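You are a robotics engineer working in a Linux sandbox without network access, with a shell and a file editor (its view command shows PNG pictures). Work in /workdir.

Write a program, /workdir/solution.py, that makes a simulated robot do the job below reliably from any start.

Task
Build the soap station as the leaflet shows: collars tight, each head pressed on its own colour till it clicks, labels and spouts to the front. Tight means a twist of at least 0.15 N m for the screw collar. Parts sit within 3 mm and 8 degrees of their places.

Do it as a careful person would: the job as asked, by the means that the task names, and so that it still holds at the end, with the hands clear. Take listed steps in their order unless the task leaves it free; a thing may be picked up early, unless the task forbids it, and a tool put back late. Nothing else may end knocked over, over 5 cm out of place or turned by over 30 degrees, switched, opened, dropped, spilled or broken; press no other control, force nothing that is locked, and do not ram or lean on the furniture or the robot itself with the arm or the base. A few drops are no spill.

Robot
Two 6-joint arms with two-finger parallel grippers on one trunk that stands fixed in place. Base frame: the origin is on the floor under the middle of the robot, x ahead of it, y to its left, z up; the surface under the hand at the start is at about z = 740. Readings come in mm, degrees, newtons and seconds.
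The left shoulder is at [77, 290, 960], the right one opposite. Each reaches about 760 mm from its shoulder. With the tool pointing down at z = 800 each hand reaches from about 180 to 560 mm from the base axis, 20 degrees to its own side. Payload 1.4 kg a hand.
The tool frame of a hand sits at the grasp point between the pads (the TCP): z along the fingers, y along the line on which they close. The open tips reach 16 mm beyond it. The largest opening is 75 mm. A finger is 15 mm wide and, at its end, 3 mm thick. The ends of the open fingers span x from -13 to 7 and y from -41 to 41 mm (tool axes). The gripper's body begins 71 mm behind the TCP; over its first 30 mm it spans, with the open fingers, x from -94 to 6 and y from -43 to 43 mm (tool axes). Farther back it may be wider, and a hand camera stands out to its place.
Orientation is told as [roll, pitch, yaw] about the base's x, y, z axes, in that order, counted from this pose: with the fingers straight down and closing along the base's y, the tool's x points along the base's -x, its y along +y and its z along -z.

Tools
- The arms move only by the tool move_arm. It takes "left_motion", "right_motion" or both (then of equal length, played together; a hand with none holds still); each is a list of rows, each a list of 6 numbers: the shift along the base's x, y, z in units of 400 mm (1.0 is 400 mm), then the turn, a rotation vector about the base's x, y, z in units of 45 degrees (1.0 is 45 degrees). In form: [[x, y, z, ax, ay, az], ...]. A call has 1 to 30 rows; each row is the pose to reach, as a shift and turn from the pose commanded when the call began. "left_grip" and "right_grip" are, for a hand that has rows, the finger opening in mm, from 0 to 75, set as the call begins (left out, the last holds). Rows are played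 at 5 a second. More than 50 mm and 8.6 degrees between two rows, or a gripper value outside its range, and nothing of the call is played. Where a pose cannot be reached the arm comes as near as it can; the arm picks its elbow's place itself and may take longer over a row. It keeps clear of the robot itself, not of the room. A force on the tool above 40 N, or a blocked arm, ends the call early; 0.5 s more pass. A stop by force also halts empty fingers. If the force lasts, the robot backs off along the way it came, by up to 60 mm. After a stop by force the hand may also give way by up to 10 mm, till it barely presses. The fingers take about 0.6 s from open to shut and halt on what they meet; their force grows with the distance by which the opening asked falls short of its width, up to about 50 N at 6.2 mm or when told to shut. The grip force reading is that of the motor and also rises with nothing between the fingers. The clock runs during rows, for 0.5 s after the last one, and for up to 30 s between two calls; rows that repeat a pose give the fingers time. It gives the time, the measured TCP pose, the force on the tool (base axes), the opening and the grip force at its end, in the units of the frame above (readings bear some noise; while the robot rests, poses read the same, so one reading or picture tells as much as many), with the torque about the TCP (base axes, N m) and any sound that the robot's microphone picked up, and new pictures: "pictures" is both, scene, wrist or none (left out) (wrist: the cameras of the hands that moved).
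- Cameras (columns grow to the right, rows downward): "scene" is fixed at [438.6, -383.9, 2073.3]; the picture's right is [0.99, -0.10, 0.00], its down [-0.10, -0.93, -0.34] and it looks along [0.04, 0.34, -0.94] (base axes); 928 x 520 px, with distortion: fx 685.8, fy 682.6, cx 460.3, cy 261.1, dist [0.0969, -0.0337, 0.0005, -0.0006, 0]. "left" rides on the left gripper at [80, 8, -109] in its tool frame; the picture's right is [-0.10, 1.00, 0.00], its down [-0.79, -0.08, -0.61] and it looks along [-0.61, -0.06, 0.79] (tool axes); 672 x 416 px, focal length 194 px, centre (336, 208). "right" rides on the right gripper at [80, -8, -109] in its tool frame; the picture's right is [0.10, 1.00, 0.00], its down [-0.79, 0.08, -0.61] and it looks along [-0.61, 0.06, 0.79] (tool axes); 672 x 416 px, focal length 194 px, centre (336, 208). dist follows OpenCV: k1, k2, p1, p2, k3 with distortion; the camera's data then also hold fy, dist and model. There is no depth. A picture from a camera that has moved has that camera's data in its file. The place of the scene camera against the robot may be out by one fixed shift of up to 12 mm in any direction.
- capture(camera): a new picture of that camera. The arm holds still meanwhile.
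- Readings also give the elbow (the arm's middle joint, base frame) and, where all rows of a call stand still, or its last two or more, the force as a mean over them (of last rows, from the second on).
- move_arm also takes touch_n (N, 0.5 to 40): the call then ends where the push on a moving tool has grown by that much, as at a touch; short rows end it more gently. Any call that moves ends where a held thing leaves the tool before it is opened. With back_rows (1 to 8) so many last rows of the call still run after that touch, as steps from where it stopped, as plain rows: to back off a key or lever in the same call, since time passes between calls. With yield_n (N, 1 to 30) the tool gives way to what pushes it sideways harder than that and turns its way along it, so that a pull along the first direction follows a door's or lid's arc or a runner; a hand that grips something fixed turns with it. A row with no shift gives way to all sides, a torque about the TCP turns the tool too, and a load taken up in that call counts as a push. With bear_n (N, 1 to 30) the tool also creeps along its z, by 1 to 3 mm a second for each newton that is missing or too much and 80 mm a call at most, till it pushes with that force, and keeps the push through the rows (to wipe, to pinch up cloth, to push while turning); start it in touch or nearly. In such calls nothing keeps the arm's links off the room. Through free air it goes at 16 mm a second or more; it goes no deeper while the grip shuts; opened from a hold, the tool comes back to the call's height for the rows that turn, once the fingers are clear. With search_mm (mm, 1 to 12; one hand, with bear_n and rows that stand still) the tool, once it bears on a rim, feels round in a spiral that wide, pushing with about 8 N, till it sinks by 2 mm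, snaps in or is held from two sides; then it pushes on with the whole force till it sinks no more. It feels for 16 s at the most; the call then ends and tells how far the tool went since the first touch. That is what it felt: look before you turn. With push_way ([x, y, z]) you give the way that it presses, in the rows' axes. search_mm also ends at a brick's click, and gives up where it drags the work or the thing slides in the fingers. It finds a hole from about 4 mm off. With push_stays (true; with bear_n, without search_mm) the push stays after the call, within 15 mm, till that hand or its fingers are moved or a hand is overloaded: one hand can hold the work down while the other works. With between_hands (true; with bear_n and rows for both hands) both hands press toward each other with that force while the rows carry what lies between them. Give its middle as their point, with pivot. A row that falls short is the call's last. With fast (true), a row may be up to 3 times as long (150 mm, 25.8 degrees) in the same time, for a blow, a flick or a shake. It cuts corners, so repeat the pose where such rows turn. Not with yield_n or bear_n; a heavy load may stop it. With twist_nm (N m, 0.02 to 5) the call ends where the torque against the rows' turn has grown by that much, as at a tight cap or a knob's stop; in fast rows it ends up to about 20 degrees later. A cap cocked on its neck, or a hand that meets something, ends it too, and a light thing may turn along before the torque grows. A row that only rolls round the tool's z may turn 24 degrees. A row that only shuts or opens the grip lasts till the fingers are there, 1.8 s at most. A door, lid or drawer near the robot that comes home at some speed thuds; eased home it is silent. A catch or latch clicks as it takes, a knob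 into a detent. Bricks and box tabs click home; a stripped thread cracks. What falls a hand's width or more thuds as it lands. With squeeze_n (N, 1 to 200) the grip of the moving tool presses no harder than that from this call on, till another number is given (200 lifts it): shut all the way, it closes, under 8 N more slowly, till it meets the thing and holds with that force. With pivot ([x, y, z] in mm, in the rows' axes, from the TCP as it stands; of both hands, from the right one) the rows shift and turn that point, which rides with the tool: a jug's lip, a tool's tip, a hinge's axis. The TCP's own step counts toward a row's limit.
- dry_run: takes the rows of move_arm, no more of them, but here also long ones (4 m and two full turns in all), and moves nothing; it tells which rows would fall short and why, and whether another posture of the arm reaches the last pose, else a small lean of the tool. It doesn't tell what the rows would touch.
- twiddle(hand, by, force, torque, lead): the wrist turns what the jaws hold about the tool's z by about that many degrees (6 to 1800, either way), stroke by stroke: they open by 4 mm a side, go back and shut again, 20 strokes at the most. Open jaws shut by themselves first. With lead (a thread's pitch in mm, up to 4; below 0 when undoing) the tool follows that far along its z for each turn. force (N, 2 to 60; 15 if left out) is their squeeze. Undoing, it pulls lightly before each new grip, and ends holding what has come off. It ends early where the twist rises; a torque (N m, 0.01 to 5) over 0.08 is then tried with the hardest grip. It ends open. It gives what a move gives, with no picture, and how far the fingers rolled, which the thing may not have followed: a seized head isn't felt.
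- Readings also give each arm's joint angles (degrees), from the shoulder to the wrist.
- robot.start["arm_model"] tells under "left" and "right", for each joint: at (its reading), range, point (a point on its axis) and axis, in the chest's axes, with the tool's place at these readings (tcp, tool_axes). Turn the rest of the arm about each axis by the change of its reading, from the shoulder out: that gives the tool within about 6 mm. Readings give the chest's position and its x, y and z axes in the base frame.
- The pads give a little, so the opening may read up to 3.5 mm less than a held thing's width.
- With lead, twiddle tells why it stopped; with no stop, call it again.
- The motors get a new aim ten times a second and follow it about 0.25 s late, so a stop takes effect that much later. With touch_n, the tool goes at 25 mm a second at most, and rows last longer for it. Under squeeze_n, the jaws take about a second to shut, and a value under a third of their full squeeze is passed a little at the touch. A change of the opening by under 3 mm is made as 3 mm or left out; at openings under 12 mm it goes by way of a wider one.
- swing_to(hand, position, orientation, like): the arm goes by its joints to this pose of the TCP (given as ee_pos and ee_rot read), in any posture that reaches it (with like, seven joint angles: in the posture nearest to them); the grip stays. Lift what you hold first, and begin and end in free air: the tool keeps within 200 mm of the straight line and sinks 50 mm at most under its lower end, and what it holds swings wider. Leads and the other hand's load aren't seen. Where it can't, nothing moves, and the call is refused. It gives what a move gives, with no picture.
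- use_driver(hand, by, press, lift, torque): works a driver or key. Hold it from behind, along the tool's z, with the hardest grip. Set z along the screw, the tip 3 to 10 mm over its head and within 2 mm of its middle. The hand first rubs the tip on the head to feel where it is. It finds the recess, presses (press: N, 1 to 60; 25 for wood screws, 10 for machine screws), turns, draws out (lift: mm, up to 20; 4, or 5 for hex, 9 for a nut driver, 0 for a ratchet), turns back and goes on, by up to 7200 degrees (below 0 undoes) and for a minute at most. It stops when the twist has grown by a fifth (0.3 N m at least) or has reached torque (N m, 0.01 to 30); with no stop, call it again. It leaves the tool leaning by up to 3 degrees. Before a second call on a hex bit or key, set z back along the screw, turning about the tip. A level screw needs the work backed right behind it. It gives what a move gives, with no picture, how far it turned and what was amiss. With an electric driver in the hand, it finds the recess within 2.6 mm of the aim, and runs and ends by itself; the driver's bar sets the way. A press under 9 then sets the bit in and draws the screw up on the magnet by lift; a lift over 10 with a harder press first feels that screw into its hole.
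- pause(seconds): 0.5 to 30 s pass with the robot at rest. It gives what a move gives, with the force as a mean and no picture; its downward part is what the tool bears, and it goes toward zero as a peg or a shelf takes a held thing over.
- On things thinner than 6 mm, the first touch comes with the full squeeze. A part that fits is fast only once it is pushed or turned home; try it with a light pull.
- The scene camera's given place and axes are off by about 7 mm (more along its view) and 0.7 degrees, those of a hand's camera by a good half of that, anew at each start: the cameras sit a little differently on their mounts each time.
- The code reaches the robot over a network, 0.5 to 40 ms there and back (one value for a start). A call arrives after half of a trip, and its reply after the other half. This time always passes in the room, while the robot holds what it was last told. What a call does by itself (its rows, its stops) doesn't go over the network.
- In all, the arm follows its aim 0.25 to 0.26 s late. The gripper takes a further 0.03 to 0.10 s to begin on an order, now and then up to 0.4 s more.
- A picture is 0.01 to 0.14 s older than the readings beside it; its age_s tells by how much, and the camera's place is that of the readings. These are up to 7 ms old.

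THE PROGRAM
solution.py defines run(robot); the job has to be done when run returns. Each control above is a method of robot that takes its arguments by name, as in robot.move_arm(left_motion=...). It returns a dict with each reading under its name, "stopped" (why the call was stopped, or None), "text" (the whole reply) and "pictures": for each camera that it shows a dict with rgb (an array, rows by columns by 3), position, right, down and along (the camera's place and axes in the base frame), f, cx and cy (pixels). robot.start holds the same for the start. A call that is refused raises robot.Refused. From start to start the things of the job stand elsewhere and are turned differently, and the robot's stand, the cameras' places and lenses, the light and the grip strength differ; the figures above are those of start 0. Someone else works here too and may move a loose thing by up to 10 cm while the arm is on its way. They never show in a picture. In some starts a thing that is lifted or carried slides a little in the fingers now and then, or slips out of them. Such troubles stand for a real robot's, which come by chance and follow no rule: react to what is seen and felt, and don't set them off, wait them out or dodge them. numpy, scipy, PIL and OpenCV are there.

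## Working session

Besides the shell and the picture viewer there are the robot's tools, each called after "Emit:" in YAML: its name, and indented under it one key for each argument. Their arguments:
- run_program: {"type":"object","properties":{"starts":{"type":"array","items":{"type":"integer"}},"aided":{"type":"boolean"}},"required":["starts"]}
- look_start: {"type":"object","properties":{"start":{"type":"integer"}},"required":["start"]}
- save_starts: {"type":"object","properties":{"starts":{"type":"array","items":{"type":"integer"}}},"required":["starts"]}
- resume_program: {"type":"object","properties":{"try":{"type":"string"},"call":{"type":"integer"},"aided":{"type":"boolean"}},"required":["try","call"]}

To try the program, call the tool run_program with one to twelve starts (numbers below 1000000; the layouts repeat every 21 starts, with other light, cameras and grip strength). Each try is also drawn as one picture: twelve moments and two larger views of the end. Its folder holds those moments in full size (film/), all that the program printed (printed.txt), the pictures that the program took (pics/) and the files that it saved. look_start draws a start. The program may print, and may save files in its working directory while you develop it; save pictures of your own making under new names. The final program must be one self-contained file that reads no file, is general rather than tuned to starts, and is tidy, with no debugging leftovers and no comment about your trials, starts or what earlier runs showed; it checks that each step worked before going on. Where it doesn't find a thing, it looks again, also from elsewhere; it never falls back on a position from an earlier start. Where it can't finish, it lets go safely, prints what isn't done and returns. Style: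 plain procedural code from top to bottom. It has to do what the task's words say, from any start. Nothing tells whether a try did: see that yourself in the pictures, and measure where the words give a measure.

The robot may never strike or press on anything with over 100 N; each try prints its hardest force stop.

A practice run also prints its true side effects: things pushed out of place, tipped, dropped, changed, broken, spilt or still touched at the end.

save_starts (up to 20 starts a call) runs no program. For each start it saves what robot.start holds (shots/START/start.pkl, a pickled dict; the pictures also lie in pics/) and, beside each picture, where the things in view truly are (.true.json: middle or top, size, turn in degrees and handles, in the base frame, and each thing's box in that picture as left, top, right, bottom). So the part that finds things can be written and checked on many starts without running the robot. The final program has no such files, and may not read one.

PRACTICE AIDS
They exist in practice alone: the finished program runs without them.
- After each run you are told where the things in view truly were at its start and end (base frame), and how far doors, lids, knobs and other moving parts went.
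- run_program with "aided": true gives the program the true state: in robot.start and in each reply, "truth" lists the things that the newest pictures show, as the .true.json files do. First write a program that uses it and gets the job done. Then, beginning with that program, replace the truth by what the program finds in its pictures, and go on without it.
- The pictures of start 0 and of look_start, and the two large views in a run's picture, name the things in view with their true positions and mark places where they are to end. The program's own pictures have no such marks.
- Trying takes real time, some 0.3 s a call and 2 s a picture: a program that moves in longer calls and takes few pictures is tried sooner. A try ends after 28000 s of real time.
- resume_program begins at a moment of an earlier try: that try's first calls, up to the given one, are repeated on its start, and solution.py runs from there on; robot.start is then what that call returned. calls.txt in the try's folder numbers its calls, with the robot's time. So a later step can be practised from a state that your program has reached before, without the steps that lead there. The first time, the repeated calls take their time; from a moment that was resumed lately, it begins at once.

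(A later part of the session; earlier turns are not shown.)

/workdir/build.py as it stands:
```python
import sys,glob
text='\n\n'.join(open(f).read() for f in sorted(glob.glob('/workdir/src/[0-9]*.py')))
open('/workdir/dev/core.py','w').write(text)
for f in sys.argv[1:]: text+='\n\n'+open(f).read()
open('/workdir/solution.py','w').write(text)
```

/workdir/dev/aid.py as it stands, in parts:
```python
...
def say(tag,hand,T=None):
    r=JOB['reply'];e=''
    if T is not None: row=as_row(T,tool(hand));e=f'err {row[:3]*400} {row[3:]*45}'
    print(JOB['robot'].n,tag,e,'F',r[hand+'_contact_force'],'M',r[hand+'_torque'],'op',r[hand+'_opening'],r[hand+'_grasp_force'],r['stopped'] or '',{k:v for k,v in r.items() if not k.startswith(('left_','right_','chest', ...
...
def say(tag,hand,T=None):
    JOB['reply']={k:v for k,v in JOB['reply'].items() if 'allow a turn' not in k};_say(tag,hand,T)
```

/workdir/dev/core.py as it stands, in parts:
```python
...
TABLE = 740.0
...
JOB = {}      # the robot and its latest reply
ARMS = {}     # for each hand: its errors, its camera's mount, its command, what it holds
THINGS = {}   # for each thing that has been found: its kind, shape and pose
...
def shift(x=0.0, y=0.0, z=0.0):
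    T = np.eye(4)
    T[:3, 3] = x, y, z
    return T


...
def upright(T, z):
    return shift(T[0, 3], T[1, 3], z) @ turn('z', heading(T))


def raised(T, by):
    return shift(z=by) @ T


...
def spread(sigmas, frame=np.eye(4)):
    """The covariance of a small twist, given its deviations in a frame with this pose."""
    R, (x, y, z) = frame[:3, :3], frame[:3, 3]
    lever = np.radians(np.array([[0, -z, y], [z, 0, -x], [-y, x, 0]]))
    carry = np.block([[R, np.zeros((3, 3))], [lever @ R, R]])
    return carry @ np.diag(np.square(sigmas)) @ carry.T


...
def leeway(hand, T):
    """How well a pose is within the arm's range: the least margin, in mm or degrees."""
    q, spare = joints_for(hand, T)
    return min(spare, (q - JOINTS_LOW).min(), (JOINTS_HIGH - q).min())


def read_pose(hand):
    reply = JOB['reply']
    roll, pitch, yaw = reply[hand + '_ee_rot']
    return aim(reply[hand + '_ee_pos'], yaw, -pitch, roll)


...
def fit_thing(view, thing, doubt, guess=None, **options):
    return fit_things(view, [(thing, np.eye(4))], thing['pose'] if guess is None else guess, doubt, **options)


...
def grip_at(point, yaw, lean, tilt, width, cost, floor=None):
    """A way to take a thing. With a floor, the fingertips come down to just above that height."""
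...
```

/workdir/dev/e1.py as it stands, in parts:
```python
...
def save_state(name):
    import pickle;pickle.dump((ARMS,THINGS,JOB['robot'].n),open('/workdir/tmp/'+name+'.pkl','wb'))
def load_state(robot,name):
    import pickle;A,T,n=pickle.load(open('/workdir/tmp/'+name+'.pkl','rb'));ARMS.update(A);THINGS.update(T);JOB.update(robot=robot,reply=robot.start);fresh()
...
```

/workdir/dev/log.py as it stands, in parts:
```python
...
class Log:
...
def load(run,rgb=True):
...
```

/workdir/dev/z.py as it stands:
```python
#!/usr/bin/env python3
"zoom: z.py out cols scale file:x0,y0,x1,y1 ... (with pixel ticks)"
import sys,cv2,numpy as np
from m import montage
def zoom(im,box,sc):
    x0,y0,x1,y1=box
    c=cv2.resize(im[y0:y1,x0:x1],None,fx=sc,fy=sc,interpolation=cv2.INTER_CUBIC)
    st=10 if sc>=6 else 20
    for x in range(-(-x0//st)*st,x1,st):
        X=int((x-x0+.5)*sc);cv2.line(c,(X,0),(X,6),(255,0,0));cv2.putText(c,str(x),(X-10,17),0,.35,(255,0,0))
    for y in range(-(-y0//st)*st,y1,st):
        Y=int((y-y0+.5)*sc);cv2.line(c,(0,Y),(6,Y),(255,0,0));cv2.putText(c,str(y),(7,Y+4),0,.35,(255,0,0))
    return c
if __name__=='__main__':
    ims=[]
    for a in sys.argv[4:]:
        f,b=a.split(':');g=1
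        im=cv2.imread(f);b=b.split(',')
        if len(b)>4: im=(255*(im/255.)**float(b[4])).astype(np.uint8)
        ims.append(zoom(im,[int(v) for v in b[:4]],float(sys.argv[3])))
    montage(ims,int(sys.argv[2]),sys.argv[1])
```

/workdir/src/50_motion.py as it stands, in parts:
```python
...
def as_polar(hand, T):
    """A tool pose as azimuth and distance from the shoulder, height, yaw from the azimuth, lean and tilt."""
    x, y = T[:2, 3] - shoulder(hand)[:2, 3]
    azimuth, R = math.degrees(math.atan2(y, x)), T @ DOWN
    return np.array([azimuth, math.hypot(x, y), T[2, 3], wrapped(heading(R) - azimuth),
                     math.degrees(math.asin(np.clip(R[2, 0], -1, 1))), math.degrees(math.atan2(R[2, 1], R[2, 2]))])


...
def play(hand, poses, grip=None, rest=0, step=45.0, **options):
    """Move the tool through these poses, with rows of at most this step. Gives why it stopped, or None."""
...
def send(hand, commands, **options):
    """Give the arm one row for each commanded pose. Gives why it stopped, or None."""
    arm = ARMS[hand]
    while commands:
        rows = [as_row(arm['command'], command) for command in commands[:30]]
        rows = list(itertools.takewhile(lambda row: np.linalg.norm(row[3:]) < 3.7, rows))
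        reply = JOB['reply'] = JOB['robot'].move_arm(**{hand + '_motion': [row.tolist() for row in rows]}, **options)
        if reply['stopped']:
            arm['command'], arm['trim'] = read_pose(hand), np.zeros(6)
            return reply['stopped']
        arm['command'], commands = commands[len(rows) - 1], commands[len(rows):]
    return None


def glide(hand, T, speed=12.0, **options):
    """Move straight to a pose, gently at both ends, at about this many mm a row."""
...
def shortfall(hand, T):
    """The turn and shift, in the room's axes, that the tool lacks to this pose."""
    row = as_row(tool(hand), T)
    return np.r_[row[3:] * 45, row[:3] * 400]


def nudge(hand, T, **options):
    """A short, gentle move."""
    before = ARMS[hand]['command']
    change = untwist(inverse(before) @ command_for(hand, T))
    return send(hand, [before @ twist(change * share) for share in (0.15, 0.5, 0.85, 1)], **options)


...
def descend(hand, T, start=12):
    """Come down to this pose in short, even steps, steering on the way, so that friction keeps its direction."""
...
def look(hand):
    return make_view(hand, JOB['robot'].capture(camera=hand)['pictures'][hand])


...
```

Emit:
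resume_program:
  try: "runs/012_start4"
  call: 171

```text
start 4: the program ran to its end; ended at 283 s after 29 calls; force stops 0; side effects: station collar is still touched; picture: runs/014_start4/film.png
truly, at the start (base frame, mm): soap station holder middle [395.0, 94.0, 799.0], turned -92.0 degrees; locking bar middle [547.0, 98.0, 757.0], turned -81.0 degrees; soap bottle middle [538.0, 466.0, 799.0], turned 133.0 degrees; pump insert middle [524.0, -126.0, 808.0], turned -57.0 degrees; lotion bottle middle [527.0, 282.0, 799.0], turned -61.0 degrees; pump insert middle [557.0, -177.0, 808.0], turned -57.0 degrees; gel bottle middle [474.0, 374.0, 799.0], turned -7.0 degrees; pump insert middle [589.0, -227.0, 808.0], turned -57.0 degrees; screw collar middle [295.0, -79.0, 749.0], turned 115.0 degrees; pump head middle [390.0, 293.0, 749.0], turned -96.0 degrees; screw collar middle [441.0, -153.0, 749.0], turned -5.0 degrees; pump head middle [293.0, 258.0, 749.0], turned -52.0 degrees; screw collar middle [264.0, -256.0, 749.0], turned 72.0 degrees; pump head middle [395.0, 569.0, 749.0], turned -65.0 degrees; bar rest middle [547.0, 98.0, 746.0], turned -81.0 degrees; pump holder middle [557.0, -177.0, 790.0], turned -57.0 degrees
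truly, at the end (base frame, mm): soap station holder middle [395.0, 94.0, 799.0], turned -92.0 degrees; locking bar middle [395.0, 95.0, 848.0], turned -93.0 degrees; soap bottle middle [399.0, 169.0, 811.0], turned -93.0 degrees; pump insert middle [391.0, 21.0, 838.0], turned -52.0 degrees; lotion bottle middle [394.0, 94.0, 811.0], turned -92.0 degrees; gel bottle middle [391.0, 20.0, 811.0], turned -92.0 degrees; pump insert middle [589.0, -227.0, 808.0], turned -57.0 degrees; screw collar middle [295.0, -79.0, 749.0], turned 115.0 degrees; pump head middle [390.0, 293.0, 749.0], turned -96.0 degrees; screw collar middle [392.0, 24.0, 885.0], turned 12.0 degrees; pump head middle [293.0, 258.0, 749.0], turned -52.0 degrees; screw collar middle [264.0, -256.0, 749.0], turned 72.0 degrees; pump head middle [395.0, 569.0, 749.0], turned -65.0 degrees; bar rest middle [547.0, 98.0, 746.0], turned -81.0 degrees; pump holder middle [557.0, -177.0, 790.0], turned -57.0 degrees; soap station leaflet middle [751.0, 193.0, 873.0], turned -94.0 degrees
87.5 -106.4  -10.     0. ]
    4 fit collar 2 1 0.6 69 [-0.  -0.  -0.  -1.5 -1.7  0.5] sd [0.2 0.2 2.7 0.2 0.4 1.2]
6   nudge err [ 0.2 -0.4  0.9] [-0.   0.2  0.1] F [-0.3, 0.4, 2.3] M [-0.05, 0.05, 0.04] op 48.7 0.1  
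7   nudge err [-0.1  0.   0.2] [-0.1  0.1  0.1] F [1.0, 0.3, 1.5] M [0.0, -0.01, 0.03] op 48.7 0.0  
8   nudge err [-0.1 -0.1  1.1] [-0.1  0.2  0.1] F [-2.0, 0.1, 1.2] M [-0.02, 0.02, 0.0] op 48.7 0.1  
9   nudge err [-0.6  0.2 -0.1] [-0.1  0.2  0.2] F [1.3, 0.5, 1.4] M [0.01, 0.07, 0.05] op 48.7 0.1  
    10 fit collar 2 1 0.59 81 [-0.1  0.  -0.3 -0.6  0.1  0.5] sd [0.3 0.3 2.3 0.2 0.4 0.8]
    12 fit collar 2 1 0.58 59 [-0.1 -0.1  0.2  1.   0.4  0. ] sd [0.4 0.5 1.9 0.2 0.2 0.1]
13 taken  F [1.0, 0.2, -1.5] M [0.0, -0.04, 0.04] op 31.3 31.1  
    15 fit collar 2 1 0.74 56 [-0.1 -0.  -0.   0.1 -0.1  0. ] sd [0.4 0.2 0.2 0.1 0.2 0.3]
    15 fit holder 6 0.5 395 [ 0.   0.1 -0.2 -2.3  1.1  1.1] sd [0.1 0.1 0.1 0.2 0.2 0.5]
    15 fit insert 1 1 0.89 13 [-0.   0.   0.  -0.3 -0.3  0. ] sd [0.3 0.3 1.  0.3 0.3 0.1]
[ 75.   -0.8 148. ]
17   nudge err [-0.6 -0.   1.4] [-0.2 -0.1  0.4] F [0.4, -0.3, 1.4] M [-0.02, 0.01, 0.03] op 31.3 30.6  
18   nudge err [-1.  -0.8 -0.4] [-0.3  0.2  0.1] F [3.1, 2.4, 0.8] M [-0.02, 0.07, 0.07] op 31.3 30.2  
19   nudge err [ 0.5 -0.4  2.1] [-0.2  0.   0.1] F [-0.4, -0.8, 1.0] M [-0.03, 0.04, 0.04] op 31.3 30.0  
20   nudge err [-0.2 -0.1 -0.1] [-0.2 -0.   0.1] F [1.0, 0.9, 1.5] M [-0.02, 0.06, 0.04] op 31.3 30.1  
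21   nudge err [-0.1  0.5  0.1] [-0.3  0.1  0. ] F [2.9, 2.0, 0.6] M [-0.01, 0.06, -0.01] op 31.3 30.3  
22   nudge err [-0.   1.1  0.5] [-0.2 -0.1  0.1] F [-1.1, -1.0, 2.4] M [-0.04, 0.03, 0.02] op 31.3 29.8  
23   nudge err [ 0.1  0.6 -0.2] [-0.2 -0.   0. ] F [1.1, 0.4, 1.2] M [0.0, 0.02, 0.01] op 31.3 30.5  
24   nudge err [ 0.7  0.3 -0.4] [-0.3  0.1  0. ] F [-2.6, -1.1, 0.9] M [-0.02, 0.0, 0.0] op 31.3 30.1  
25   nudge err [ 1.1  0.8 -0.2] [ 0.1  0.2 -0.1] F [-2.6, -1.6, 1.5] M [0.0, 0.04, 0.01] op 31.3 30.4  
26   nudge err [1.1 1.5 1.5] [ 0.6  0.5 -0.2] F [2.2, 0.5, 4.7] M [-0.07, 0.04, -0.02] op 31.3 30.3  
27   nudge err [0.3 2.5 4.1] [ 1.2  0.6 -0.2] F [4.4, 0.7, 8.7] M [-0.12, 0.04, 0.02] op 31.3 30.3  
28   nudge err [-0.1  2.9  6.6] [ 1.3  0.6 -0.2] F [-0.6, -3.4, 9.8] M [-0.15, 0.04, 0.02] op 31.3 30.5  
    29 fit holder 6 0.51 422 [ 0.  -0.2  0.1  0.6 -1.3 -1.1] sd [0.1 0.1 0.1 0.2 0.1 0.3]
    29 fit collar 2 1 0.49 57 [-1.4 -0.4  0.1 -0.7  0.9 -0.2] sd [0.8 0.8 1.  0.3 0.4 0.8]
calls 29
```

```bash
cd /workdir/dev; head -3 ../runs/014_start4/printed.txt; python z.py ../tmp/a.png 3 4 ../runs/014_start4/im/010_right.png:260,110,410,250 ../runs/014_start4/im/015_right.png:260,110,410,250 ../runs/014_start4/im/029_right.png:260,110,410,250; python - <<'E'
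import cv2,numpy as np
a=cv2.imread('../tmp/a.png')
b=np.hstack([cv2.resize(cv2.imread(f'../runs/014_start4/ov/{n}.jpg')[275:625,350:725],(600,560),interpolation=cv2.INTER_CUBIC) for n in('010','015','029')])
cv2.imwrite('../tmp/a.png',np.vstack([a,b]))
E
```

```text
collar 2 right 3.9 33 [  20.9  408.1  762.5 -100.9  -10.     0. ] [  44.   456.4  887.5 -106.4  -10.     0. ]
    4 fit collar 2 1 0.6 69 [-0.  -0.  -0.  -1.5 -1.7  0.5] sd [0.2 0.2 2.7 0.2 0.4 1.2]
6   nudge err [ 0.2 -0.4  0.9] [-0.   0.2  0.1] F [-0.3, 0.4, 2.3] M [-0.05, 0.05, 0.04] op 48.7 0.1  
```

View /workdir/tmp/a.png

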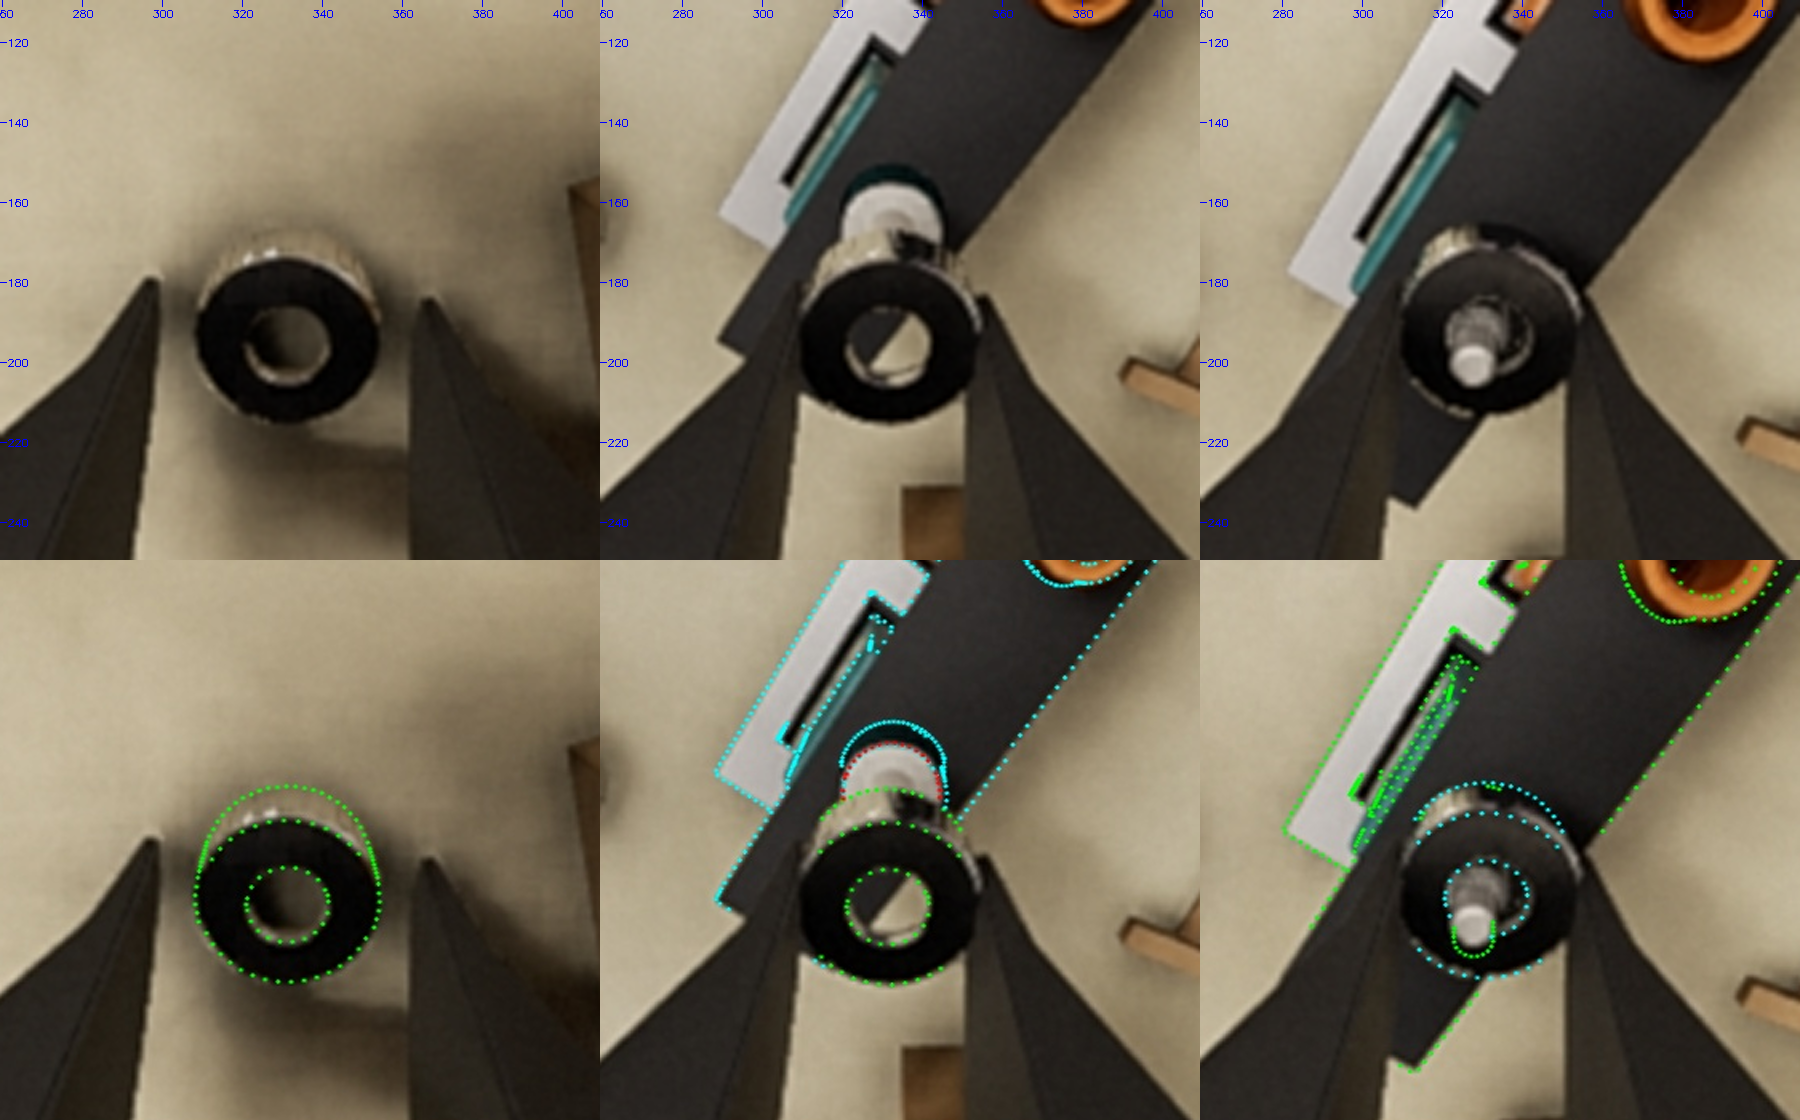

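```bash
cd /workdir; cat > dev/e2.py <<'E'
def run(robot):
    robot=Log(robot);load_state(robot,'s4e');hand='right';arm=ARMS[hand];T=arm['axis']@arm['grasp']
    nudge(hand,raised(T,138));say('back',hand,T)
    r=JOB['reply']=robot.move_arm(right_motion=[[0]*6]*3,bear_n=6,search_mm=5,push_way=[0,0,-1]);say('search',hand,T);print(r['text'][:200],r['time_s'])
    arm['command']=read_pose(hand)
    r=JOB['reply']=robot.move_arm(right_motion=[[0]*6]*3);say('hold',hand,T)
    look(hand)
    save_state('s4f');print('calls',robot.n)
E
python build.py dev/aid.py dev/e1.py dev/e2.py; tail -1 runs/014_start4/calls.txt
```

```text
200 283.2 s capture
```

Emit:
resume_program:
  try: "runs/014_start4"
  call: 200

```text
start 4: the program ran to its end; ended at 303 s after 4 calls; force stops 0; side effects: station collar is still touched; picture: runs/015_start4/film.png
truly, at the start (base frame, mm): soap station holder middle [395.0, 94.0, 799.0], turned -92.0 degrees; locking bar middle [547.0, 98.0, 757.0], turned -81.0 degrees; soap bottle middle [538.0, 466.0, 799.0], turned 133.0 degrees; pump insert middle [524.0, -126.0, 808.0], turned -57.0 degrees; lotion bottle middle [527.0, 282.0, 799.0], turned -61.0 degrees; pump insert middle [557.0, -177.0, 808.0], turned -57.0 degrees; gel bottle middle [474.0, 374.0, 799.0], turned -7.0 degrees; pump insert middle [589.0, -227.0, 808.0], turned -57.0 degrees; screw collar middle [295.0, -79.0, 749.0], turned 115.0 degrees; pump head middle [390.0, 293.0, 749.0], turned -96.0 degrees; screw collar middle [441.0, -153.0, 749.0], turned -5.0 degrees; pump head middle [293.0, 258.0, 749.0], turned -52.0 degrees; screw collar middle [264.0, -256.0, 749.0], turned 72.0 degrees; pump head middle [395.0, 569.0, 749.0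], turned -65.0 degrees; bar rest middle [547.0, 98.0, 746.0], turned -81.0 degrees; pump holder middle [557.0, -177.0, 790.0], turned -57.0 degrees
truly, at the end (base frame, mm): soap station holder middle [395.0, 94.0, 799.0], turned -92.0 degrees; locking bar middle [396.0, 95.0, 848.0], turned -92.0 degrees; soap bottle middle [399.0, 169.0, 811.0], turned -93.0 degrees; pump insert middle [394.0, 21.0, 839.0], turned -49.0 degrees; lotion bottle middle [394.0, 94.0, 811.0], turned -92.0 degrees; gel bottle middle [394.0, 19.0, 812.0], turned -92.0 degrees; screw collar middle [295.0, -79.0, 749.0], turned 115.0 degrees; pump head middle [390.0, 293.0, 749.0], turned -96.0 degrees; screw collar middle [397.0, 23.0, 886.0], turned 13.0 degrees; pump head middle [293.0, 258.0, 749.0], turned -52.0 degrees; screw collar middle [264.0, -256.0, 749.0], turned 72.0 degrees; pump head middle [395.0, 569.0, 749.0], turned -65.0 degrees; bar rest middle [547.0, 98.0, 746.0], turned -81.0 degrees; pump holder middle [557.0, -177.0, 790.0], turned -57.0 degrees; soap station leaflet middle [751.0, 193.0, 873.0], turned -94.0 degrees
1 back err [  1.7   2.5 137. ] [ 0.2 -0.  -0.4] F [-4.4, -2.5, -1.7] M [0.05, 0.0, -0.03] op 31.3 30.7  
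2 search err [  7.9  -0.2 135.1] [ 2.7  1.9 -0.2] F [3.2, 5.2, 7.5] M [-0.13, 0.06, -0.05] op 31.3 30.5  {'the right tool went since the first touch': [5.7, -0.5, 0.7]}
time_s: 302.1
left_ee_pos: [264.5, 502.3, 981.2]
left_ee_rot: [1.3, 0.5, 18.6]
left_contact_force: [0.7, -0.3, 0.7]
left_mean force: [-0.08, 0.03, -0.09]
left_torque: [0.0, -0.02, -0.01]
left_opening: 302.1
3 hold err [  7.8  -0.3 134.8] [ 2.7  2.  -0.2] F [2.8, 4.0, 6.3] M [-0.03, 0.09, -0.02] op 31.3 30.3  
calls 4
```

```bash
cd /workdir; cat > dev/e2.py <<'E'
def run(robot):
    robot=Log(robot);load_state(robot,'s4e');hand='right';arm=ARMS[hand];T=arm['axis']@arm['grasp']
    nudge(hand,raised(T,138));say('back',hand,T)
    play(hand,[],grip=45,rest=5);say('open',hand,T)
    look(hand)
    save_state('s4g');print('calls',robot.n)
E
python build.py dev/aid.py dev/e1.py dev/e2.py
```

```text
(no output)
```

Emit:
resume_program:
  try: "runs/014_start4"
  call: 200

```text
start 4: the program ran to its end; ended at 287 s after 3 calls; force stops 0; side effects: none; picture: runs/016_start4/film.png
truly, at the start (base frame, mm): soap station holder middle [395.0, 94.0, 799.0], turned -92.0 degrees; locking bar middle [547.0, 98.0, 757.0], turned -81.0 degrees; soap bottle middle [538.0, 466.0, 799.0], turned 133.0 degrees; pump insert middle [524.0, -126.0, 808.0], turned -57.0 degrees; lotion bottle middle [527.0, 282.0, 799.0], turned -61.0 degrees; pump insert middle [557.0, -177.0, 808.0], turned -57.0 degrees; gel bottle middle [474.0, 374.0, 799.0], turned -7.0 degrees; pump insert middle [589.0, -227.0, 808.0], turned -57.0 degrees; screw collar middle [295.0, -79.0, 749.0], turned 115.0 degrees; pump head middle [390.0, 293.0, 749.0], turned -96.0 degrees; screw collar middle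 [441.0, -153.0, 749.0], turned -5.0 degrees; pump head middle [293.0, 258.0, 749.0], turned -52.0 degrees; screw collar middle [264.0, -256.0, 749.0], turned 72.0 degrees; pump head middle [395.0, 569.0, 749.0], turned -65.0 degrees; bar rest middle [547.0, 98.0, 746.0], turned -81.0 degrees; pump holder middle [557.0, -177.0, 790.0], turned -57.0 degrees
truly, at the end (base frame, mm): soap station holder middle [395.0, 94.0, 799.0], turned -92.0 degrees; locking bar middle [395.0, 95.0, 848.0], turned -93.0 degrees; soap bottle middle [399.0, 169.0, 811.0], turned -93.0 degrees; pump insert middle [392.0, 20.0, 838.0], turned -52.0 degrees; lotion bottle middle [394.0, 94.0, 811.0], turned -92.0 degrees; gel bottle middle [391.0, 20.0, 811.0], turned -93.0 degrees; pump insert middle [589.0, -227.0, 808.0], turned -57.0 degrees; screw collar middle [295.0, -79.0, 749.0], turned 115.0 degrees; pump head middle [390.0, 293.0, 749.0], turned -96.0 degrees; screw collar middle [391.0, 20.0, 873.0], turned -11.0 degrees; pump head middle [293.0, 258.0, 749.0], turned -52.0 degrees; screw collar middle [264.0, -256.0, 749.0], turned 72.0 degrees; pump head middle [395.0, 569.0, 749.0], turned -65.0 degrees; bar rest middle [547.0, 98.0, 746.0], turned -81.0 degrees; pump holder middle [557.0, -177.0, 790.0], turned -57.0 degrees; soap station leaflet middle [751.0, 193.0, 873.0], turned -94.0 degrees
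1 back err [  1.5   2.6 137.1] [ 0.2 -0.1 -0.4] F [-4.0, -2.5, -1.6] M [0.05, -0.02, -0.04] op 31.3 30.3  
2 open err [  1.2   3.1 137. ] [ 0.2 -0.  -0.3] F [0.9, -0.1, 0.1] M [-0.01, -0.01, 0.01] op 45.3 0.1  
calls 3
```

```bash
cd /workdir
cat > dev/e2.py <<'E'
def run(robot):
    robot=Log(robot);load_state(robot,'s4g');hand='right';arm=ARMS[hand];A=arm['axis'];thing=THINGS[arm['held']]
    arm.update(held=None,grasp=None);thing.update(hand=None,pose=raised(A,124))
    az=as_polar(hand,A)[0];P=A[:3,3]
    def at(yaw,z): return upright(shift(*P),TABLE+z)@grip_at((0,0,0),az+yaw,0,0,33,0,4.5)['pose']
    for yaw in range(-130,140,10): print(yaw,round(leeway(hand,at(yaw,124))),end='; ')
    print()
    glide(hand,raised(at(-100,124),15));play(hand,[raised(at(y,124),15) for y in range(-100,91,10)])
    v=look(hand);r=fit_thing(v,thing,spread((.5,.5,.1,2,2,2)))
    z=124
    for stroke in range(4):
        descend(hand,at(90,z),6) if stroke==0 else None;say('at',hand,at(90,z))
        play(hand,[],grip=0,rest=6,squeeze_n=40);say('shut',hand,at(90,z))
        for yaw in range(60,-91,-30):
            z-=.25
            s=play(hand,[at(yaw+k,z) for k in(22.5,15,7.5,0)],twist_nm=.3);say(f'yaw {yaw}',hand,at(yaw,124))
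            if s: break
        play(hand,[],grip=45,rest=4);v=look(hand);r=fit_thing(v,thing,spread((.5,.5,.1,1,1,5)))
        if s: break
        play(hand,[at(y,z) for y in range(-90,91,10)])
    save_state('s4h');print('calls',robot.n)
E
python build.py dev/aid.py dev/e1.py dev/e2.py
```

```text
(no output)
```

Emit:
resume_program:
  try: "runs/016_start4"
  call: 203

```text
start 4: the program ran to its end; ended at 383 s after 52 calls; force stops 0; side effects: none; picture: runs/017_start4/film.png
truly, at the start (base frame, mm): soap station holder middle [395.0, 94.0, 799.0], turned -92.0 degrees; locking bar middle [547.0, 98.0, 757.0], turned -81.0 degrees; soap bottle middle [538.0, 466.0, 799.0], turned 133.0 degrees; pump insert middle [524.0, -126.0, 808.0], turned -57.0 degrees; lotion bottle middle [527.0, 282.0, 799.0], turned -61.0 degrees; pump insert middle [557.0, -177.0, 808.0], turned -57.0 degrees; gel bottle middle [474.0, 374.0, 799.0], turned -7.0 degrees; pump insert middle [589.0, -227.0, 808.0], turned -57.0 degrees; screw collar middle [295.0, -79.0, 749.0], turned 115.0 degrees; pump head middle [390.0, 293.0, 749.0], turned -96.0 degrees; screw collar middle [441.0, -153.0, 749.0], turned -5.0 degrees; pump head middle [293.0, 258.0, 749.0], turned -52.0 degrees; screw collar middle [264.0, -256.0, 749.0], turned 72.0 degrees; pump head middle [395.0, 569.0, 749.0], turned -65.0 degrees; bar rest middle [547.0, 98.0, 746.0], turned -81.0 degrees; pump holder middle [557.0, -177.0, 790.0], turned -57.0 degrees
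truly, at the end (base frame, mm): soap station holder middle [395.0, 94.0, 799.0], turned -92.0 degrees; locking bar middle [396.0, 95.0, 848.0], turned -92.0 degrees; soap bottle middle [399.0, 169.0, 811.0], turned -93.0 degrees; pump insert middle [392.0, 19.0, 838.0], turned -52.0 degrees; lotion bottle middle [394.0, 94.0, 811.0], turned -92.0 degrees; pump insert middle [557.0, -177.0, 808.0], turned -57.0 degrees; gel bottle middle [392.0, 19.0, 811.0], turned -94.0 degrees; pump insert middle [589.0, -227.0, 808.0], turned -57.0 degrees; screw collar middle [295.0, -79.0, 749.0], turned 115.0 degrees; pump head middle [390.0, 293.0, 749.0], turned -96.0 degrees; screw collar middle [392.0, 19.0, 867.0], turned 4.0 degrees; pump head middle [293.0, 258.0, 749.0], turned -52.0 degrees; screw collar middle [264.0, -256.0, 749.0], turned 72.0 degrees; pump head middle [395.0, 569.0, 749.0], turned -65.0 degrees; bar rest middle [547.0, 98.0, 746.0], turned -81.0 degrees; pump holder middle [557.0, -177.0, 790.0], turned -57.0 degrees
-0.2 -3. ] [  0.   -0.8 -30.4] F [7.2, 6.1, 3.6] M [-0.06, 0.06, 0.03] op 31.3 35.1  
23 yaw 0 err [ 0.8 -0.5 -3.3] [ -0.4  -0.7 -30.2] F [4.8, 4.4, 3.1] M [-0.03, -0.01, 0.06] op 31.3 35.2  
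24 yaw -30 err [ 0.6 -0.3 -3.6] [ -0.7  -0.3 -30.3] F [6.6, 3.8, 4.7] M [0.01, 0.01, 0.06] op 31.3 35.5  
25 yaw -60 err [ 0.3 -0.  -3.7] [ -0.9  -0.  -30.2] F [5.8, 2.5, 2.9] M [0.05, 0.04, 0.06] op 31.3 35.5  
26 yaw -90 err [-0.1 -0.6 -4.4] [ -0.5   0.3 -30.3] F [4.7, 2.3, 5.0] M [-0.07, 0.08, 0.08] op 31.3 35.0  
    28 fit collar 2 1 0.43 70 [-0.1  0.  -0.  -0.1  0.  -3.9] sd [0.5 0.5 0.2 0.2 0.6 1. ]
30 at err [ 0.8 -1.1 -3. ] [ -0.   -0.1 -31. ] F [6.4, 6.5, 1.0] M [-0.05, 0.02, -0.04] op 45.3 0.0  
31 shut err [ 0.8 -0.8 -1.8] [ -0.   -0.1 -31. ] F [-3.4, -5.0, -0.2] M [0.0, -0.02, -0.01] op 31.3 34.8  
32 yaw 60 err [ 0.5 -1.1 -4.3] [ -0.3  -0.4 -30.5] F [-6.3, -7.6, -4.1] M [-0.02, -0.05, 0.06] op 31.3 35.3  
33 yaw 30 err [ 0.7 -1.1 -5. ] [ -0.2  -0.5 -30.2] F [-6.2, -6.9, -1.8] M [-0.02, -0.03, 0.03] op 31.3 34.9  
34 yaw 0 err [ 0.4 -0.5 -6.8] [ -0.4  -0.4 -30.4] F [7.6, 6.7, 3.2] M [-0.05, 0.03, 0.07] op 31.3 35.0  
35 yaw -30 err [ 0.3 -0.6 -7.1] [ -0.5  -0.2 -30.2] F [7.6, 5.4, 3.0] M [0.01, 0.04, 0.06] op 31.3 35.2  
36 yaw -60 err [ 0.1 -0.  -7.1] [ -0.8  -0.2 -30.6] F [7.2, 4.5, 0.4] M [-0.01, 0.04, 0.01] op 31.3 35.2  
37 yaw -90 err [ 0.7  0.1 -7.9] [ -0.7   0.4 -30.4] F [-4.7, -5.0, -2.1] M [0.02, -0.05, 0.07] op 31.3 35.3  
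    39 fit collar 2 1 0.45 68 [-0.3 -0.1  0.   0.6  0.3 -3.7] sd [0.5 0.5 0.2 0.2 0.6 0.9]
41 at err [ 0.5 -1.8 -3. ] [  0.   -0.3 -31.3] F [4.7, 5.9, 0.2] M [-0.05, 0.01, -0.04] op 45.3 0.0  
42 shut err [ 0.2 -1.  -3.1] [  0.2  -0.3 -31. ] F [4.1, 3.8, -0.9] M [-0.03, 0.01, -0.03] op 31.6 35.2  
43 yaw 60 err [-0.2 -1.7 -7.7] [ -0.   -0.3 -30.4] F [8.3, 7.5, -0.5] M [0.01, 0.05, 0.01] op 31.6 34.9  
44 yaw 30 err [ 0.1 -0.9 -7.4] [ -0.3  -0.5 -30.2] F [7.1, 6.7, 1.0] M [-0.04, 0.08, 0.06] op 31.6 35.4  
45 yaw 0 err [-0.2 -0.5 -7.9] [ -0.4  -0.4 -30.1] F [8.0, 7.6, 1.4] M [0.01, 0.02, 0.08] op 31.6 34.7  
46 yaw -30 err [-0.9  0.5 -8.6] [ -0.8  -0.4 -30.1] F [-3.6, -1.9, -2.3] M [0.08, -0.01, 0.04] op 31.6 35.0  
47 yaw -60 err [ 1.1 -0.2 -8.6] [ -0.7  -0.  -30.2] F [4.5, 3.1, 1.3] M [-0.01, -0.03, 0.07] op 31.6 34.8  
48 yaw -90 err [ 0.5  0.8 -9.2] [ -0.3   0.1 -30.3] F [6.0, 3.5, 3.0] M [-0.07, -0.03, 0.05] op 31.6 35.3  
    50 fit collar 2 1 0.45 69 [-0.1 -0.2 -0.   0.1 -0.6 -6.1] sd [0.5 0.5 0.2 0.2 0.7 1. ]
calls 52
```

```bash
cd /workdir; head -22 runs/017_start4/printed.txt | cut -c1-330; python - <<'E'
import sys;sys.path.insert(0,'dev')
from log import load
C=load('runs/017_start4',False)
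for c in C[1:6]:
    r=c[3]
    if 'right_joint angles' in r: print(c[0],r['right_joint angles'],{k:v for k,v in r.items() if not k.startswith(('left_','right_','chest','pictures','text'))})
E
```

```text
-130 -9; -120 1; -110 12; -100 18; -90 17; -80 15; -70 13; -60 11; -50 9; -40 7; -30 5; -20 4; -10 2; 0 2; 10 2; 20 4; 30 5; 40 7; 50 9; 60 11; 70 13; 80 15; 90 17; 100 18; 110 15; 120 5; 130 -6; 
    4 fit collar 2 1 0.43 57 [ 0.4 -0.1  0.  -1.6 -0.4  0.7] sd [0.5 0.5 0.2 0.2 0.7 1.2]
8 at err [-0.8 -0.8 -2. ] [  0.2   0.3 -42.3] F [3.8, 4.0, 1.1] M [-0.03, 0.02, -0.01] op 45.3 0.0  
9 shut err [0.1 0.2 0.1] [  0.5  -0.  -42.2] F [4.0, 3.9, 4.0] M [-0.01, -0.03, 0.01] op 31.3 35.8  
10 yaw 60 err [ 0.5 -0.9 -0.4] [  0.2  -0.7 -41.7] F [-6.8, -7.1, -0.1] M [-0.03, -0.02, 0.03] op 31.3 36.0  
11 yaw 30 err [ 0.1 -0.2 -0.5] [  0.3  -0.8 -41.2] F [5.5, 4.3, 5.5] M [-0.01, 0.08, 0.1] op 31.3 35.9  
12 yaw 0 err [-1.2 -0.1 -1.2] [ -0.   -0.9 -41.5] F [-4.9, -6.0, 2.2] M [-0.03, 0.01, 0.09] op 31.3 36.5  
13 yaw -30 err [-0.6  0.1 -1.3] [ -0.4  -0.7 -41.4] F [5.7, 3.9, 7.1] M [-0.03, 0.09, 0.1] op 31.3 35.8  
14 yaw -60 err [-0.4 -0.2 -1.7] [ -0.8  -0.3 -41.7] F [5.5, 1.6, 7.5] M [-0.06, 0.12, 0.07] op 31.3 36.2  
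15 yaw -90 err [-0.1 -0.6 -2.3] [ -0.6   0.2 -30.4] F [3.2, 0.4, 7.7] M [-0.03, 0.0, 0.02] op 31.3 35.8  {'right hand out of reach, approached as far as the arm can': 'row 3 (row 3: joint 6 at its end (1 is at the shoulder); short by 1.0 mm and 4.0 degrees)'}
    17 fit collar 2 1 0.5 70 [-0.2  0.1 -0.  -0.5  0.3 -1.5] sd [0.5 0.5 0.2 0.2 0.6 0.9]
19 at err [ 0.6 -0.4 -3.1] [  0.1  -0.1 -31.2] F [5.7, 7.9, 0.4] M [-0.07, -0.02, -0.08] op 45.3 0.1  
20 shut err [ 0.5 -0.2 -1.3] [  0.2  -0.1 -31. ] F [3.1, 3.2, 3.2] M [0.05, 0.03, -0.01] op 31.3 35.3  
21 yaw 60 err [ 0.1 -1.  -2.4] [  0.1  -0.8 -30.3] F [-7.0, -8.0, 0.0] M [-0.05, -0.02, 0.1] op 31.3 35.5  
22 yaw 30 err [ 0.7 -0.2 -3. ] [  0.   -0.8 -30.4] F [7.2, 6.1, 3.6] M [-0.06, 0.06, 0.03] op 31.3 35.1  
23 yaw 0 err [ 0.8 -0.5 -3.3] [ -0.4  -0.7 -30.2] F [4.8, 4.4, 3.1] M [-0.03, -0.01, 0.06] op 31.3 35.2  
24 yaw -30 err [ 0.6 -0.3 -3.6] [ -0.7  -0.3 -30.3] F [6.6, 3.8, 4.7] M [0.01, 0.01, 0.06] op 31.3 35.5  
25 yaw -60 err [ 0.3 -0.  -3.7] [ -0.9  -0.  -30.2] F [5.8, 2.5, 2.9] M [0.05, 0.04, 0.06] op 31.3 35.5  
26 yaw -90 err [-0.1 -0.6 -4.4] [ -0.5   0.3 -30.3] F [4.7, 2.3, 5.0] M [-0.07, 0.08, 0.08] op 31.3 35.0  
    28 fit collar 2 1 0.43 70 [-0.1  0.  -0.  -0.1  0.  -3.9] sd [0.5 0.5 0.2 0.2 0.6 1. ]
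30 at err [ 0.8 -1.1 -3. ] [ -0.   -0.1 -31. ] F [6.4, 6.5, 1.0] M [-0.05, 0.02, -0.04] op 45.3 0.0  
31 shut err [ 0.8 -0.8 -1.8] [ -0.   -0.1 -31. ] F [-3.4, -5.0, -0.2] M [0.0, -0.02, -0.01] op 31.3 34.8  
1 [38.8, 43.6, 0.0, 62.2, 72.7, 89.2, 96.4] {'stopped': None, 'time_s': 288.9, "right joints allow a turn about the tool's z of": [20.0, -70.0]}
2 [44.4, 62.1, 0.0, 27.7, 86.7, 89.4, 2.0] {'stopped': None, 'time_s': 293.9, 'right hand out of reach, approached as far as the arm can': 'row 22 (row 22: joint 4 at its end (1 is at the shoulder); short by 3.0 mm and 5.0 degrees)', "right joints allow a turn about the tool's z of": [120.0, -120.0]}
3 [48.0, 54.9, 0.0, 42.1, 81.2, 89.0, -39.1] {'stopped': None, 'time_s': 296.2, "right joints allow a turn about the tool's z of": [160.0, -80.0]}
5 [47.9, 54.5, 0.0, 44.1, 79.5, 89.0, -39.5] {'stopped': None, 'time_s': 297.4, "right joints allow a turn about the tool's z of": [160.0, -80.0]}
```

```bash
cd /workdir; python - <<'E'
s=open('/workdir/src/50_motion.py').read()
s=s.replace("""        if reply['stopped']:
            arm['command'], arm['trim'] = read_pose(hand), np.zeros(6)
            return reply['stopped']
""","""        stopped = reply['stopped'] or ('out of reach' in reply['text'] and 'out of reach')
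        if stopped:
            arm['command'], arm['trim'] = read_pose(hand), np.zeros(6)
            return stopped
""")
open('/workdir/src/50_motion.py','w').write(s)
E
cat > dev/e2.py <<'E'
def run(robot):
    robot=Log(robot);load_state(robot,'s4h');hand='right';arm=ARMS[hand];A=arm['axis'];thing=THINGS['collar 2']
    arm['command']=read_pose(hand);arm['trim']=np.zeros(6)
    az=as_polar(hand,A)[0];P=A[:3,3]
    def at(yaw,z): return upright(shift(*P),TABLE+z)@grip_at((0,0,0),az+yaw,0,0,33,0,4.5)['pose']
    z=118
    for stroke in range(3):
        play(hand,[at(y,z) for y in range(70 if stroke==0 else -90,91,10)]);say('at',hand,at(90,z))
        play(hand,[],grip=0,rest=6,squeeze_n=40);say('shut',hand,at(90,z))
        for yaw in range(75,-91,-15):
            z-=.125
            s=play(hand,[at(yaw+k,z) for k in(7.5,0)],twist_nm=.3);say(f'yaw {yaw}',hand,at(yaw,124))
            if s or abs(JOB['reply']['right_torque'][2])>.35: s=1;break
        if s: break
        play(hand,[],grip=45,rest=4)
    JOB['reply']=robot.pause(seconds=.5);say('pause',hand)
    save_state('s4i');print('calls',robot.n)
E
python build.py dev/aid.py dev/e1.py dev/e2.py; tail -1 runs/017_start4/calls.txt
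```

```text
255 382.9 s move_arm
```

Emit:
resume_program:
  try: "runs/017_start4"
  call: 255

```text
start 4: the program ran to its end; ended at 390 s after 5 calls; force stops 0; side effects: station collar is still touched; picture: runs/018_start4/film.png
truly, at the start (base frame, mm): soap station holder middle [395.0, 94.0, 799.0], turned -92.0 degrees; locking bar middle [547.0, 98.0, 757.0], turned -81.0 degrees; soap bottle middle [538.0, 466.0, 799.0], turned 133.0 degrees; pump insert middle [524.0, -126.0, 808.0], turned -57.0 degrees; lotion bottle middle [527.0, 282.0, 799.0], turned -61.0 degrees; pump insert middle [557.0, -177.0, 808.0], turned -57.0 degrees; gel bottle middle [474.0, 374.0, 799.0], turned -7.0 degrees; pump insert middle [589.0, -227.0, 808.0], turned -57.0 degrees; screw collar middle [295.0, -79.0, 749.0], turned 115.0 degrees; pump head middle [390.0, 293.0, 749.0], turned -96.0 degrees; screw collar middle [441.0, -153.0, 749.0], turned -5.0 degrees; pump head middle [293.0, 258.0, 749.0], turned -52.0 degrees; screw collar middle [264.0, -256.0, 749.0], turned 72.0 degrees; pump head middle [395.0, 569.0, 749.0], turned -65.0 degrees; bar rest middle [547.0, 98.0, 746.0], turned -81.0 degrees; pump holder middle [557.0, -177.0, 790.0], turned -57.0 degrees
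truly, at the end (base frame, mm): soap station holder middle [395.0, 94.0, 799.0], turned -92.0 degrees; locking bar middle [396.0, 95.0, 850.0], turned -93.0 degrees; soap bottle middle [399.0, 169.0, 811.0], turned -93.0 degrees; pump insert middle [393.0, 21.0, 842.0], turned -52.0 degrees; lotion bottle middle [394.0, 94.0, 811.0], turned -92.0 degrees; pump insert middle [557.0, -177.0, 808.0], turned -57.0 degrees; gel bottle middle [392.0, 20.0, 814.0], turned -94.0 degrees; pump insert middle [589.0, -227.0, 808.0], turned -57.0 degrees; screw collar middle [295.0, -79.0, 749.0], turned 115.0 degrees; pump head middle [390.0, 293.0, 749.0], turned -96.0 degrees; screw collar middle [393.0, 22.0, 870.0], turned -22.0 degrees; pump head middle [293.0, 258.0, 749.0], turned -52.0 degrees; screw collar middle [264.0, -256.0, 749.0], turned 72.0 degrees; pump head middle [395.0, 569.0, 749.0], turned -65.0 degrees; bar rest middle [547.0, 98.0, 746.0], turned -81.0 degrees; pump holder middle [557.0, -177.0, 790.0], turned -57.0 degrees
1 at err [ 2.3  0.7 -0.8] [-0.2  0.3 -0.2] F [4.5, 4.7, 0.6] M [-0.03, 0.01, -0.05] op 44.6 0.1  
2 shut err [ 1.5 -0.3 -0.8] [-0.2  0.3 -0. ] F [-2.1, -2.8, 0.3] M [-0.02, -0.01, 0.04] op 31.6 35.6  
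3 yaw 75 err [ 0.9 -0.2 -5.3] [-0.3  0.3  0.7] F [-6.6, -7.9, -3.0] M [0.02, 0.02, 0.06] op 31.6 35.2  
4 yaw 60 err [ 2.1 -1.3 -5.1] [-0.8  0.5  3.6] F [-3.4, -2.6, -1.1] M [-0.02, -0.06, 0.03] op 31.6 35.5 stopped in row 2 (right hand): the torque grew by the amount asked; the commanded pose is now the measured one 
5 pause  F [-2.2, -3.7, -2.0] M [-0.02, -0.01, 0.11] op 31.6 35.1  
calls 5
```

```bash
cd /workdir; cat > dev/e2.py <<'E'
def run(robot):
    robot=Log(robot);load_state(robot,'s4h');hand='right';arm=ARMS[hand];A=arm['axis'];thing=THINGS['collar 2']
    arm['command']=read_pose(hand);arm['trim']=np.zeros(6)
    az=as_polar(hand,A)[0];P=A[:3,3]
    def at(yaw,z): return upright(shift(*P),TABLE+z)@grip_at((0,0,0),az+yaw,0,0,33,0,4.5)['pose']
    z=118
    play(hand,[at(y,z) for y in range(70,91,10)])
    play(hand,[],grip=0,rest=6,squeeze_n=60)
    for yaw in [80]+list(range(76,20,-3)):
        s=play(hand,[at(yaw,114.5)],rest=2);r=JOB['reply']
        print(yaw,-shortfall(hand,at(yaw,118))[[2,5]],r['right_torque'],r['right_contact_force'],[k for k in r if 'sound' in k or 'hear' in k],s)
    print(r['text'])
E
python build.py dev/aid.py dev/e1.py dev/e2.py
```

```text
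(no output)
```

Emit:
resume_program:
  try: "runs/017_start4"
  call: 255

```text
start 4: the program ran to its end; ended at 409 s after 22 calls; force stops 0; side effects: station collar is still touched; picture: runs/019_start4/film.png
truly, at the start (base frame, mm): soap station holder middle [395.0, 94.0, 799.0], turned -92.0 degrees; locking bar middle [547.0, 98.0, 757.0], turned -81.0 degrees; soap bottle middle [538.0, 466.0, 799.0], turned 133.0 degrees; pump insert middle [524.0, -126.0, 808.0], turned -57.0 degrees; lotion bottle middle [527.0, 282.0, 799.0], turned -61.0 degrees; pump insert middle [557.0, -177.0, 808.0], turned -57.0 degrees; gel bottle middle [474.0, 374.0, 799.0], turned -7.0 degrees; pump insert middle [589.0, -227.0, 808.0], turned -57.0 degrees; screw collar middle [295.0, -79.0, 749.0], turned 115.0 degrees; pump head middle [390.0, 293.0, 749.0], turned -96.0 degrees; screw collar middle [441.0, -153.0, 749.0], turned -5.0 degrees; pump head middle [293.0, 258.0, 749.0], turned -52.0 degrees; screw collar middle [264.0, -256.0, 749.0], turned 72.0 degrees; pump head middle [395.0, 569.0, 749.0], turned -65.0 degrees; bar rest middle [547.0, 98.0, 746.0], turned -81.0 degrees; pump holder middle [557.0, -177.0, 790.0], turned -57.0 degrees
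truly, at the end (base frame, mm): soap station holder middle [395.0, 94.0, 799.0], turned -92.0 degrees; locking bar middle [395.0, 94.0, 848.0], turned -93.0 degrees; soap bottle middle [399.0, 169.0, 811.0], turned -93.0 degrees; pump insert middle [392.0, 20.0, 838.0], turned -56.0 degrees; lotion bottle middle [394.0, 94.0, 811.0], turned -92.0 degrees; pump insert middle [557.0, -177.0, 808.0], turned -57.0 degrees; gel bottle middle [392.0, 19.0, 811.0], turned -94.0 degrees; pump insert middle [589.0, -227.0, 808.0], turned -57.0 degrees; screw collar middle [295.0, -79.0, 749.0], turned 115.0 degrees; pump head middle [390.0, 293.0, 749.0], turned -96.0 degrees; screw collar middle [392.0, 19.0, 867.0], turned -31.0 degrees; pump head middle [293.0, 258.0, 749.0], turned -52.0 degrees; screw collar middle [264.0, -256.0, 749.0], turned 72.0 degrees; pump head middle [395.0, 569.0, 749.0], turned -65.0 degrees; bar rest middle [547.0, 98.0, 746.0], turned -81.0 degrees; pump holder middle [557.0, -177.0, 790.0], turned -57.0 degrees
80 [ 0.6 -1.9] [0.03, 0.0, 0.07] [-3.8, -5.3, -0.3] [] None
76 [ 0.4 -2. ] [-0.01, 0.01, 0.05] [-4.6, -5.9, -0.3] [] None
73 [ 0.4 -2. ] [0.01, -0.02, 0.04] [-6.4, -7.8, -0.2] [] None
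70 [ 1.  -1.6] [-0.02, -0.06, 0.07] [-4.9, -6.5, -0.4] [] None
67 [ 1.2 -1.7] [0.04, -0.02, 0.16] [-5.3, -6.5, 0.6] [] None
64 [ 1.9 -1.6] [0.04, -0.04, 0.27] [-4.3, -6.4, 0.6] [] None
61 [ 2.7 -1.8] [0.06, 0.0, 0.4] [-5.8, -6.5, 0.6] [] None
58 [ 3.2 -1.8] [0.11, -0.01, 0.48] [-4.2, -6.3, 0.6] [] None
55 [ 4.  -1.5] [0.08, 0.02, 0.59] [4.7, 3.8, 2.4] [] None
52 [ 4.7 -1.7] [0.01, 0.02, 0.71] [-5.8, -7.6, 0.3] [] None
49 [ 5.2 -1.5] [-0.02, -0.02, 0.84] [2.1, 2.8, 2.3] [] None
46 [ 4.9 -1.7] [-0.02, -0.03, 0.71] [-5.1, -6.8, 0.7] [] None
43 [ 4.3 -1.7] [-0.01, -0.03, 0.67] [-5.7, -7.4, 1.3] [] None
40 [ 3.6 -1.8] [0.03, -0.03, 0.56] [-5.9, -6.4, -0.4] [] None
37 [ 2.9 -1.8] [0.0, -0.04, 0.46] [-6.5, -7.4, -0.2] [] None
34 [ 2.9 -1.8] [-0.05, 0.0, 0.39] [2.6, 2.4, 2.3] [] None
31 [ 2.2 -2.1] [-0.02, -0.03, 0.29] [-5.7, -7.4, 0.6] [] None
28 [ 3.4 -2.1] [-0.02, 0.01, 0.45] [4.1, 5.5, 2.6] [] None
25 [ 4.2 -2.1] [-0.08, -0.01, 0.6] [-5.7, -5.3, -0.7] [] None
22 [ 5.  -2.3] [-0.1, -0.02, 0.78] [-0.3, 1.7, 2.7] [] None
time_s: 409.4
left_ee_pos: [264.1, 502.2, 981.3]
left_ee_rot: [1.3, 0.6, 18.7]
left_contact_force: [0.2, -0.2, -0.7]
left_mean force: [-0.2, -0.12, 0.01]
left_torque: [0.01, 0.0, -0.02]
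left_opening: 51.5
left_grasp_force: 0.1
left_joint angles: [-40.6, 12.1, 0.0, 91.0, 76.9, 91.4, -22.0]
left_elbow: [117.0, 349.0, 1218.1]
right_ee_pos: [389.6, 27.4, 879.8]
right_ee_rot: [-0.2, -1.5, 69.8]
right_contact_force: [-0.3, 1.7, 2.7]
right_mean force: [-0.26, 0.83, 2.87]
right_torque: [-0.1, -0.02, 0.78]
right_opening: 31.3
right_grasp_force: 51.7
right_joint angles: [46.7, 59.9, 0.0, 37.3, 81.4, 89.6, -23.0]
right_elbow: [230.2, -119.0, 1092.1]
right joints allow a turn about the tool's z of: [140.0, -100.0]
chest position: [0.1, -0.2, 959.9]
chest axes: [[1.0, 0.0, 0.0], [0.0, 1.0, 0.0], [0.0, 0.0, 1.0]]
```

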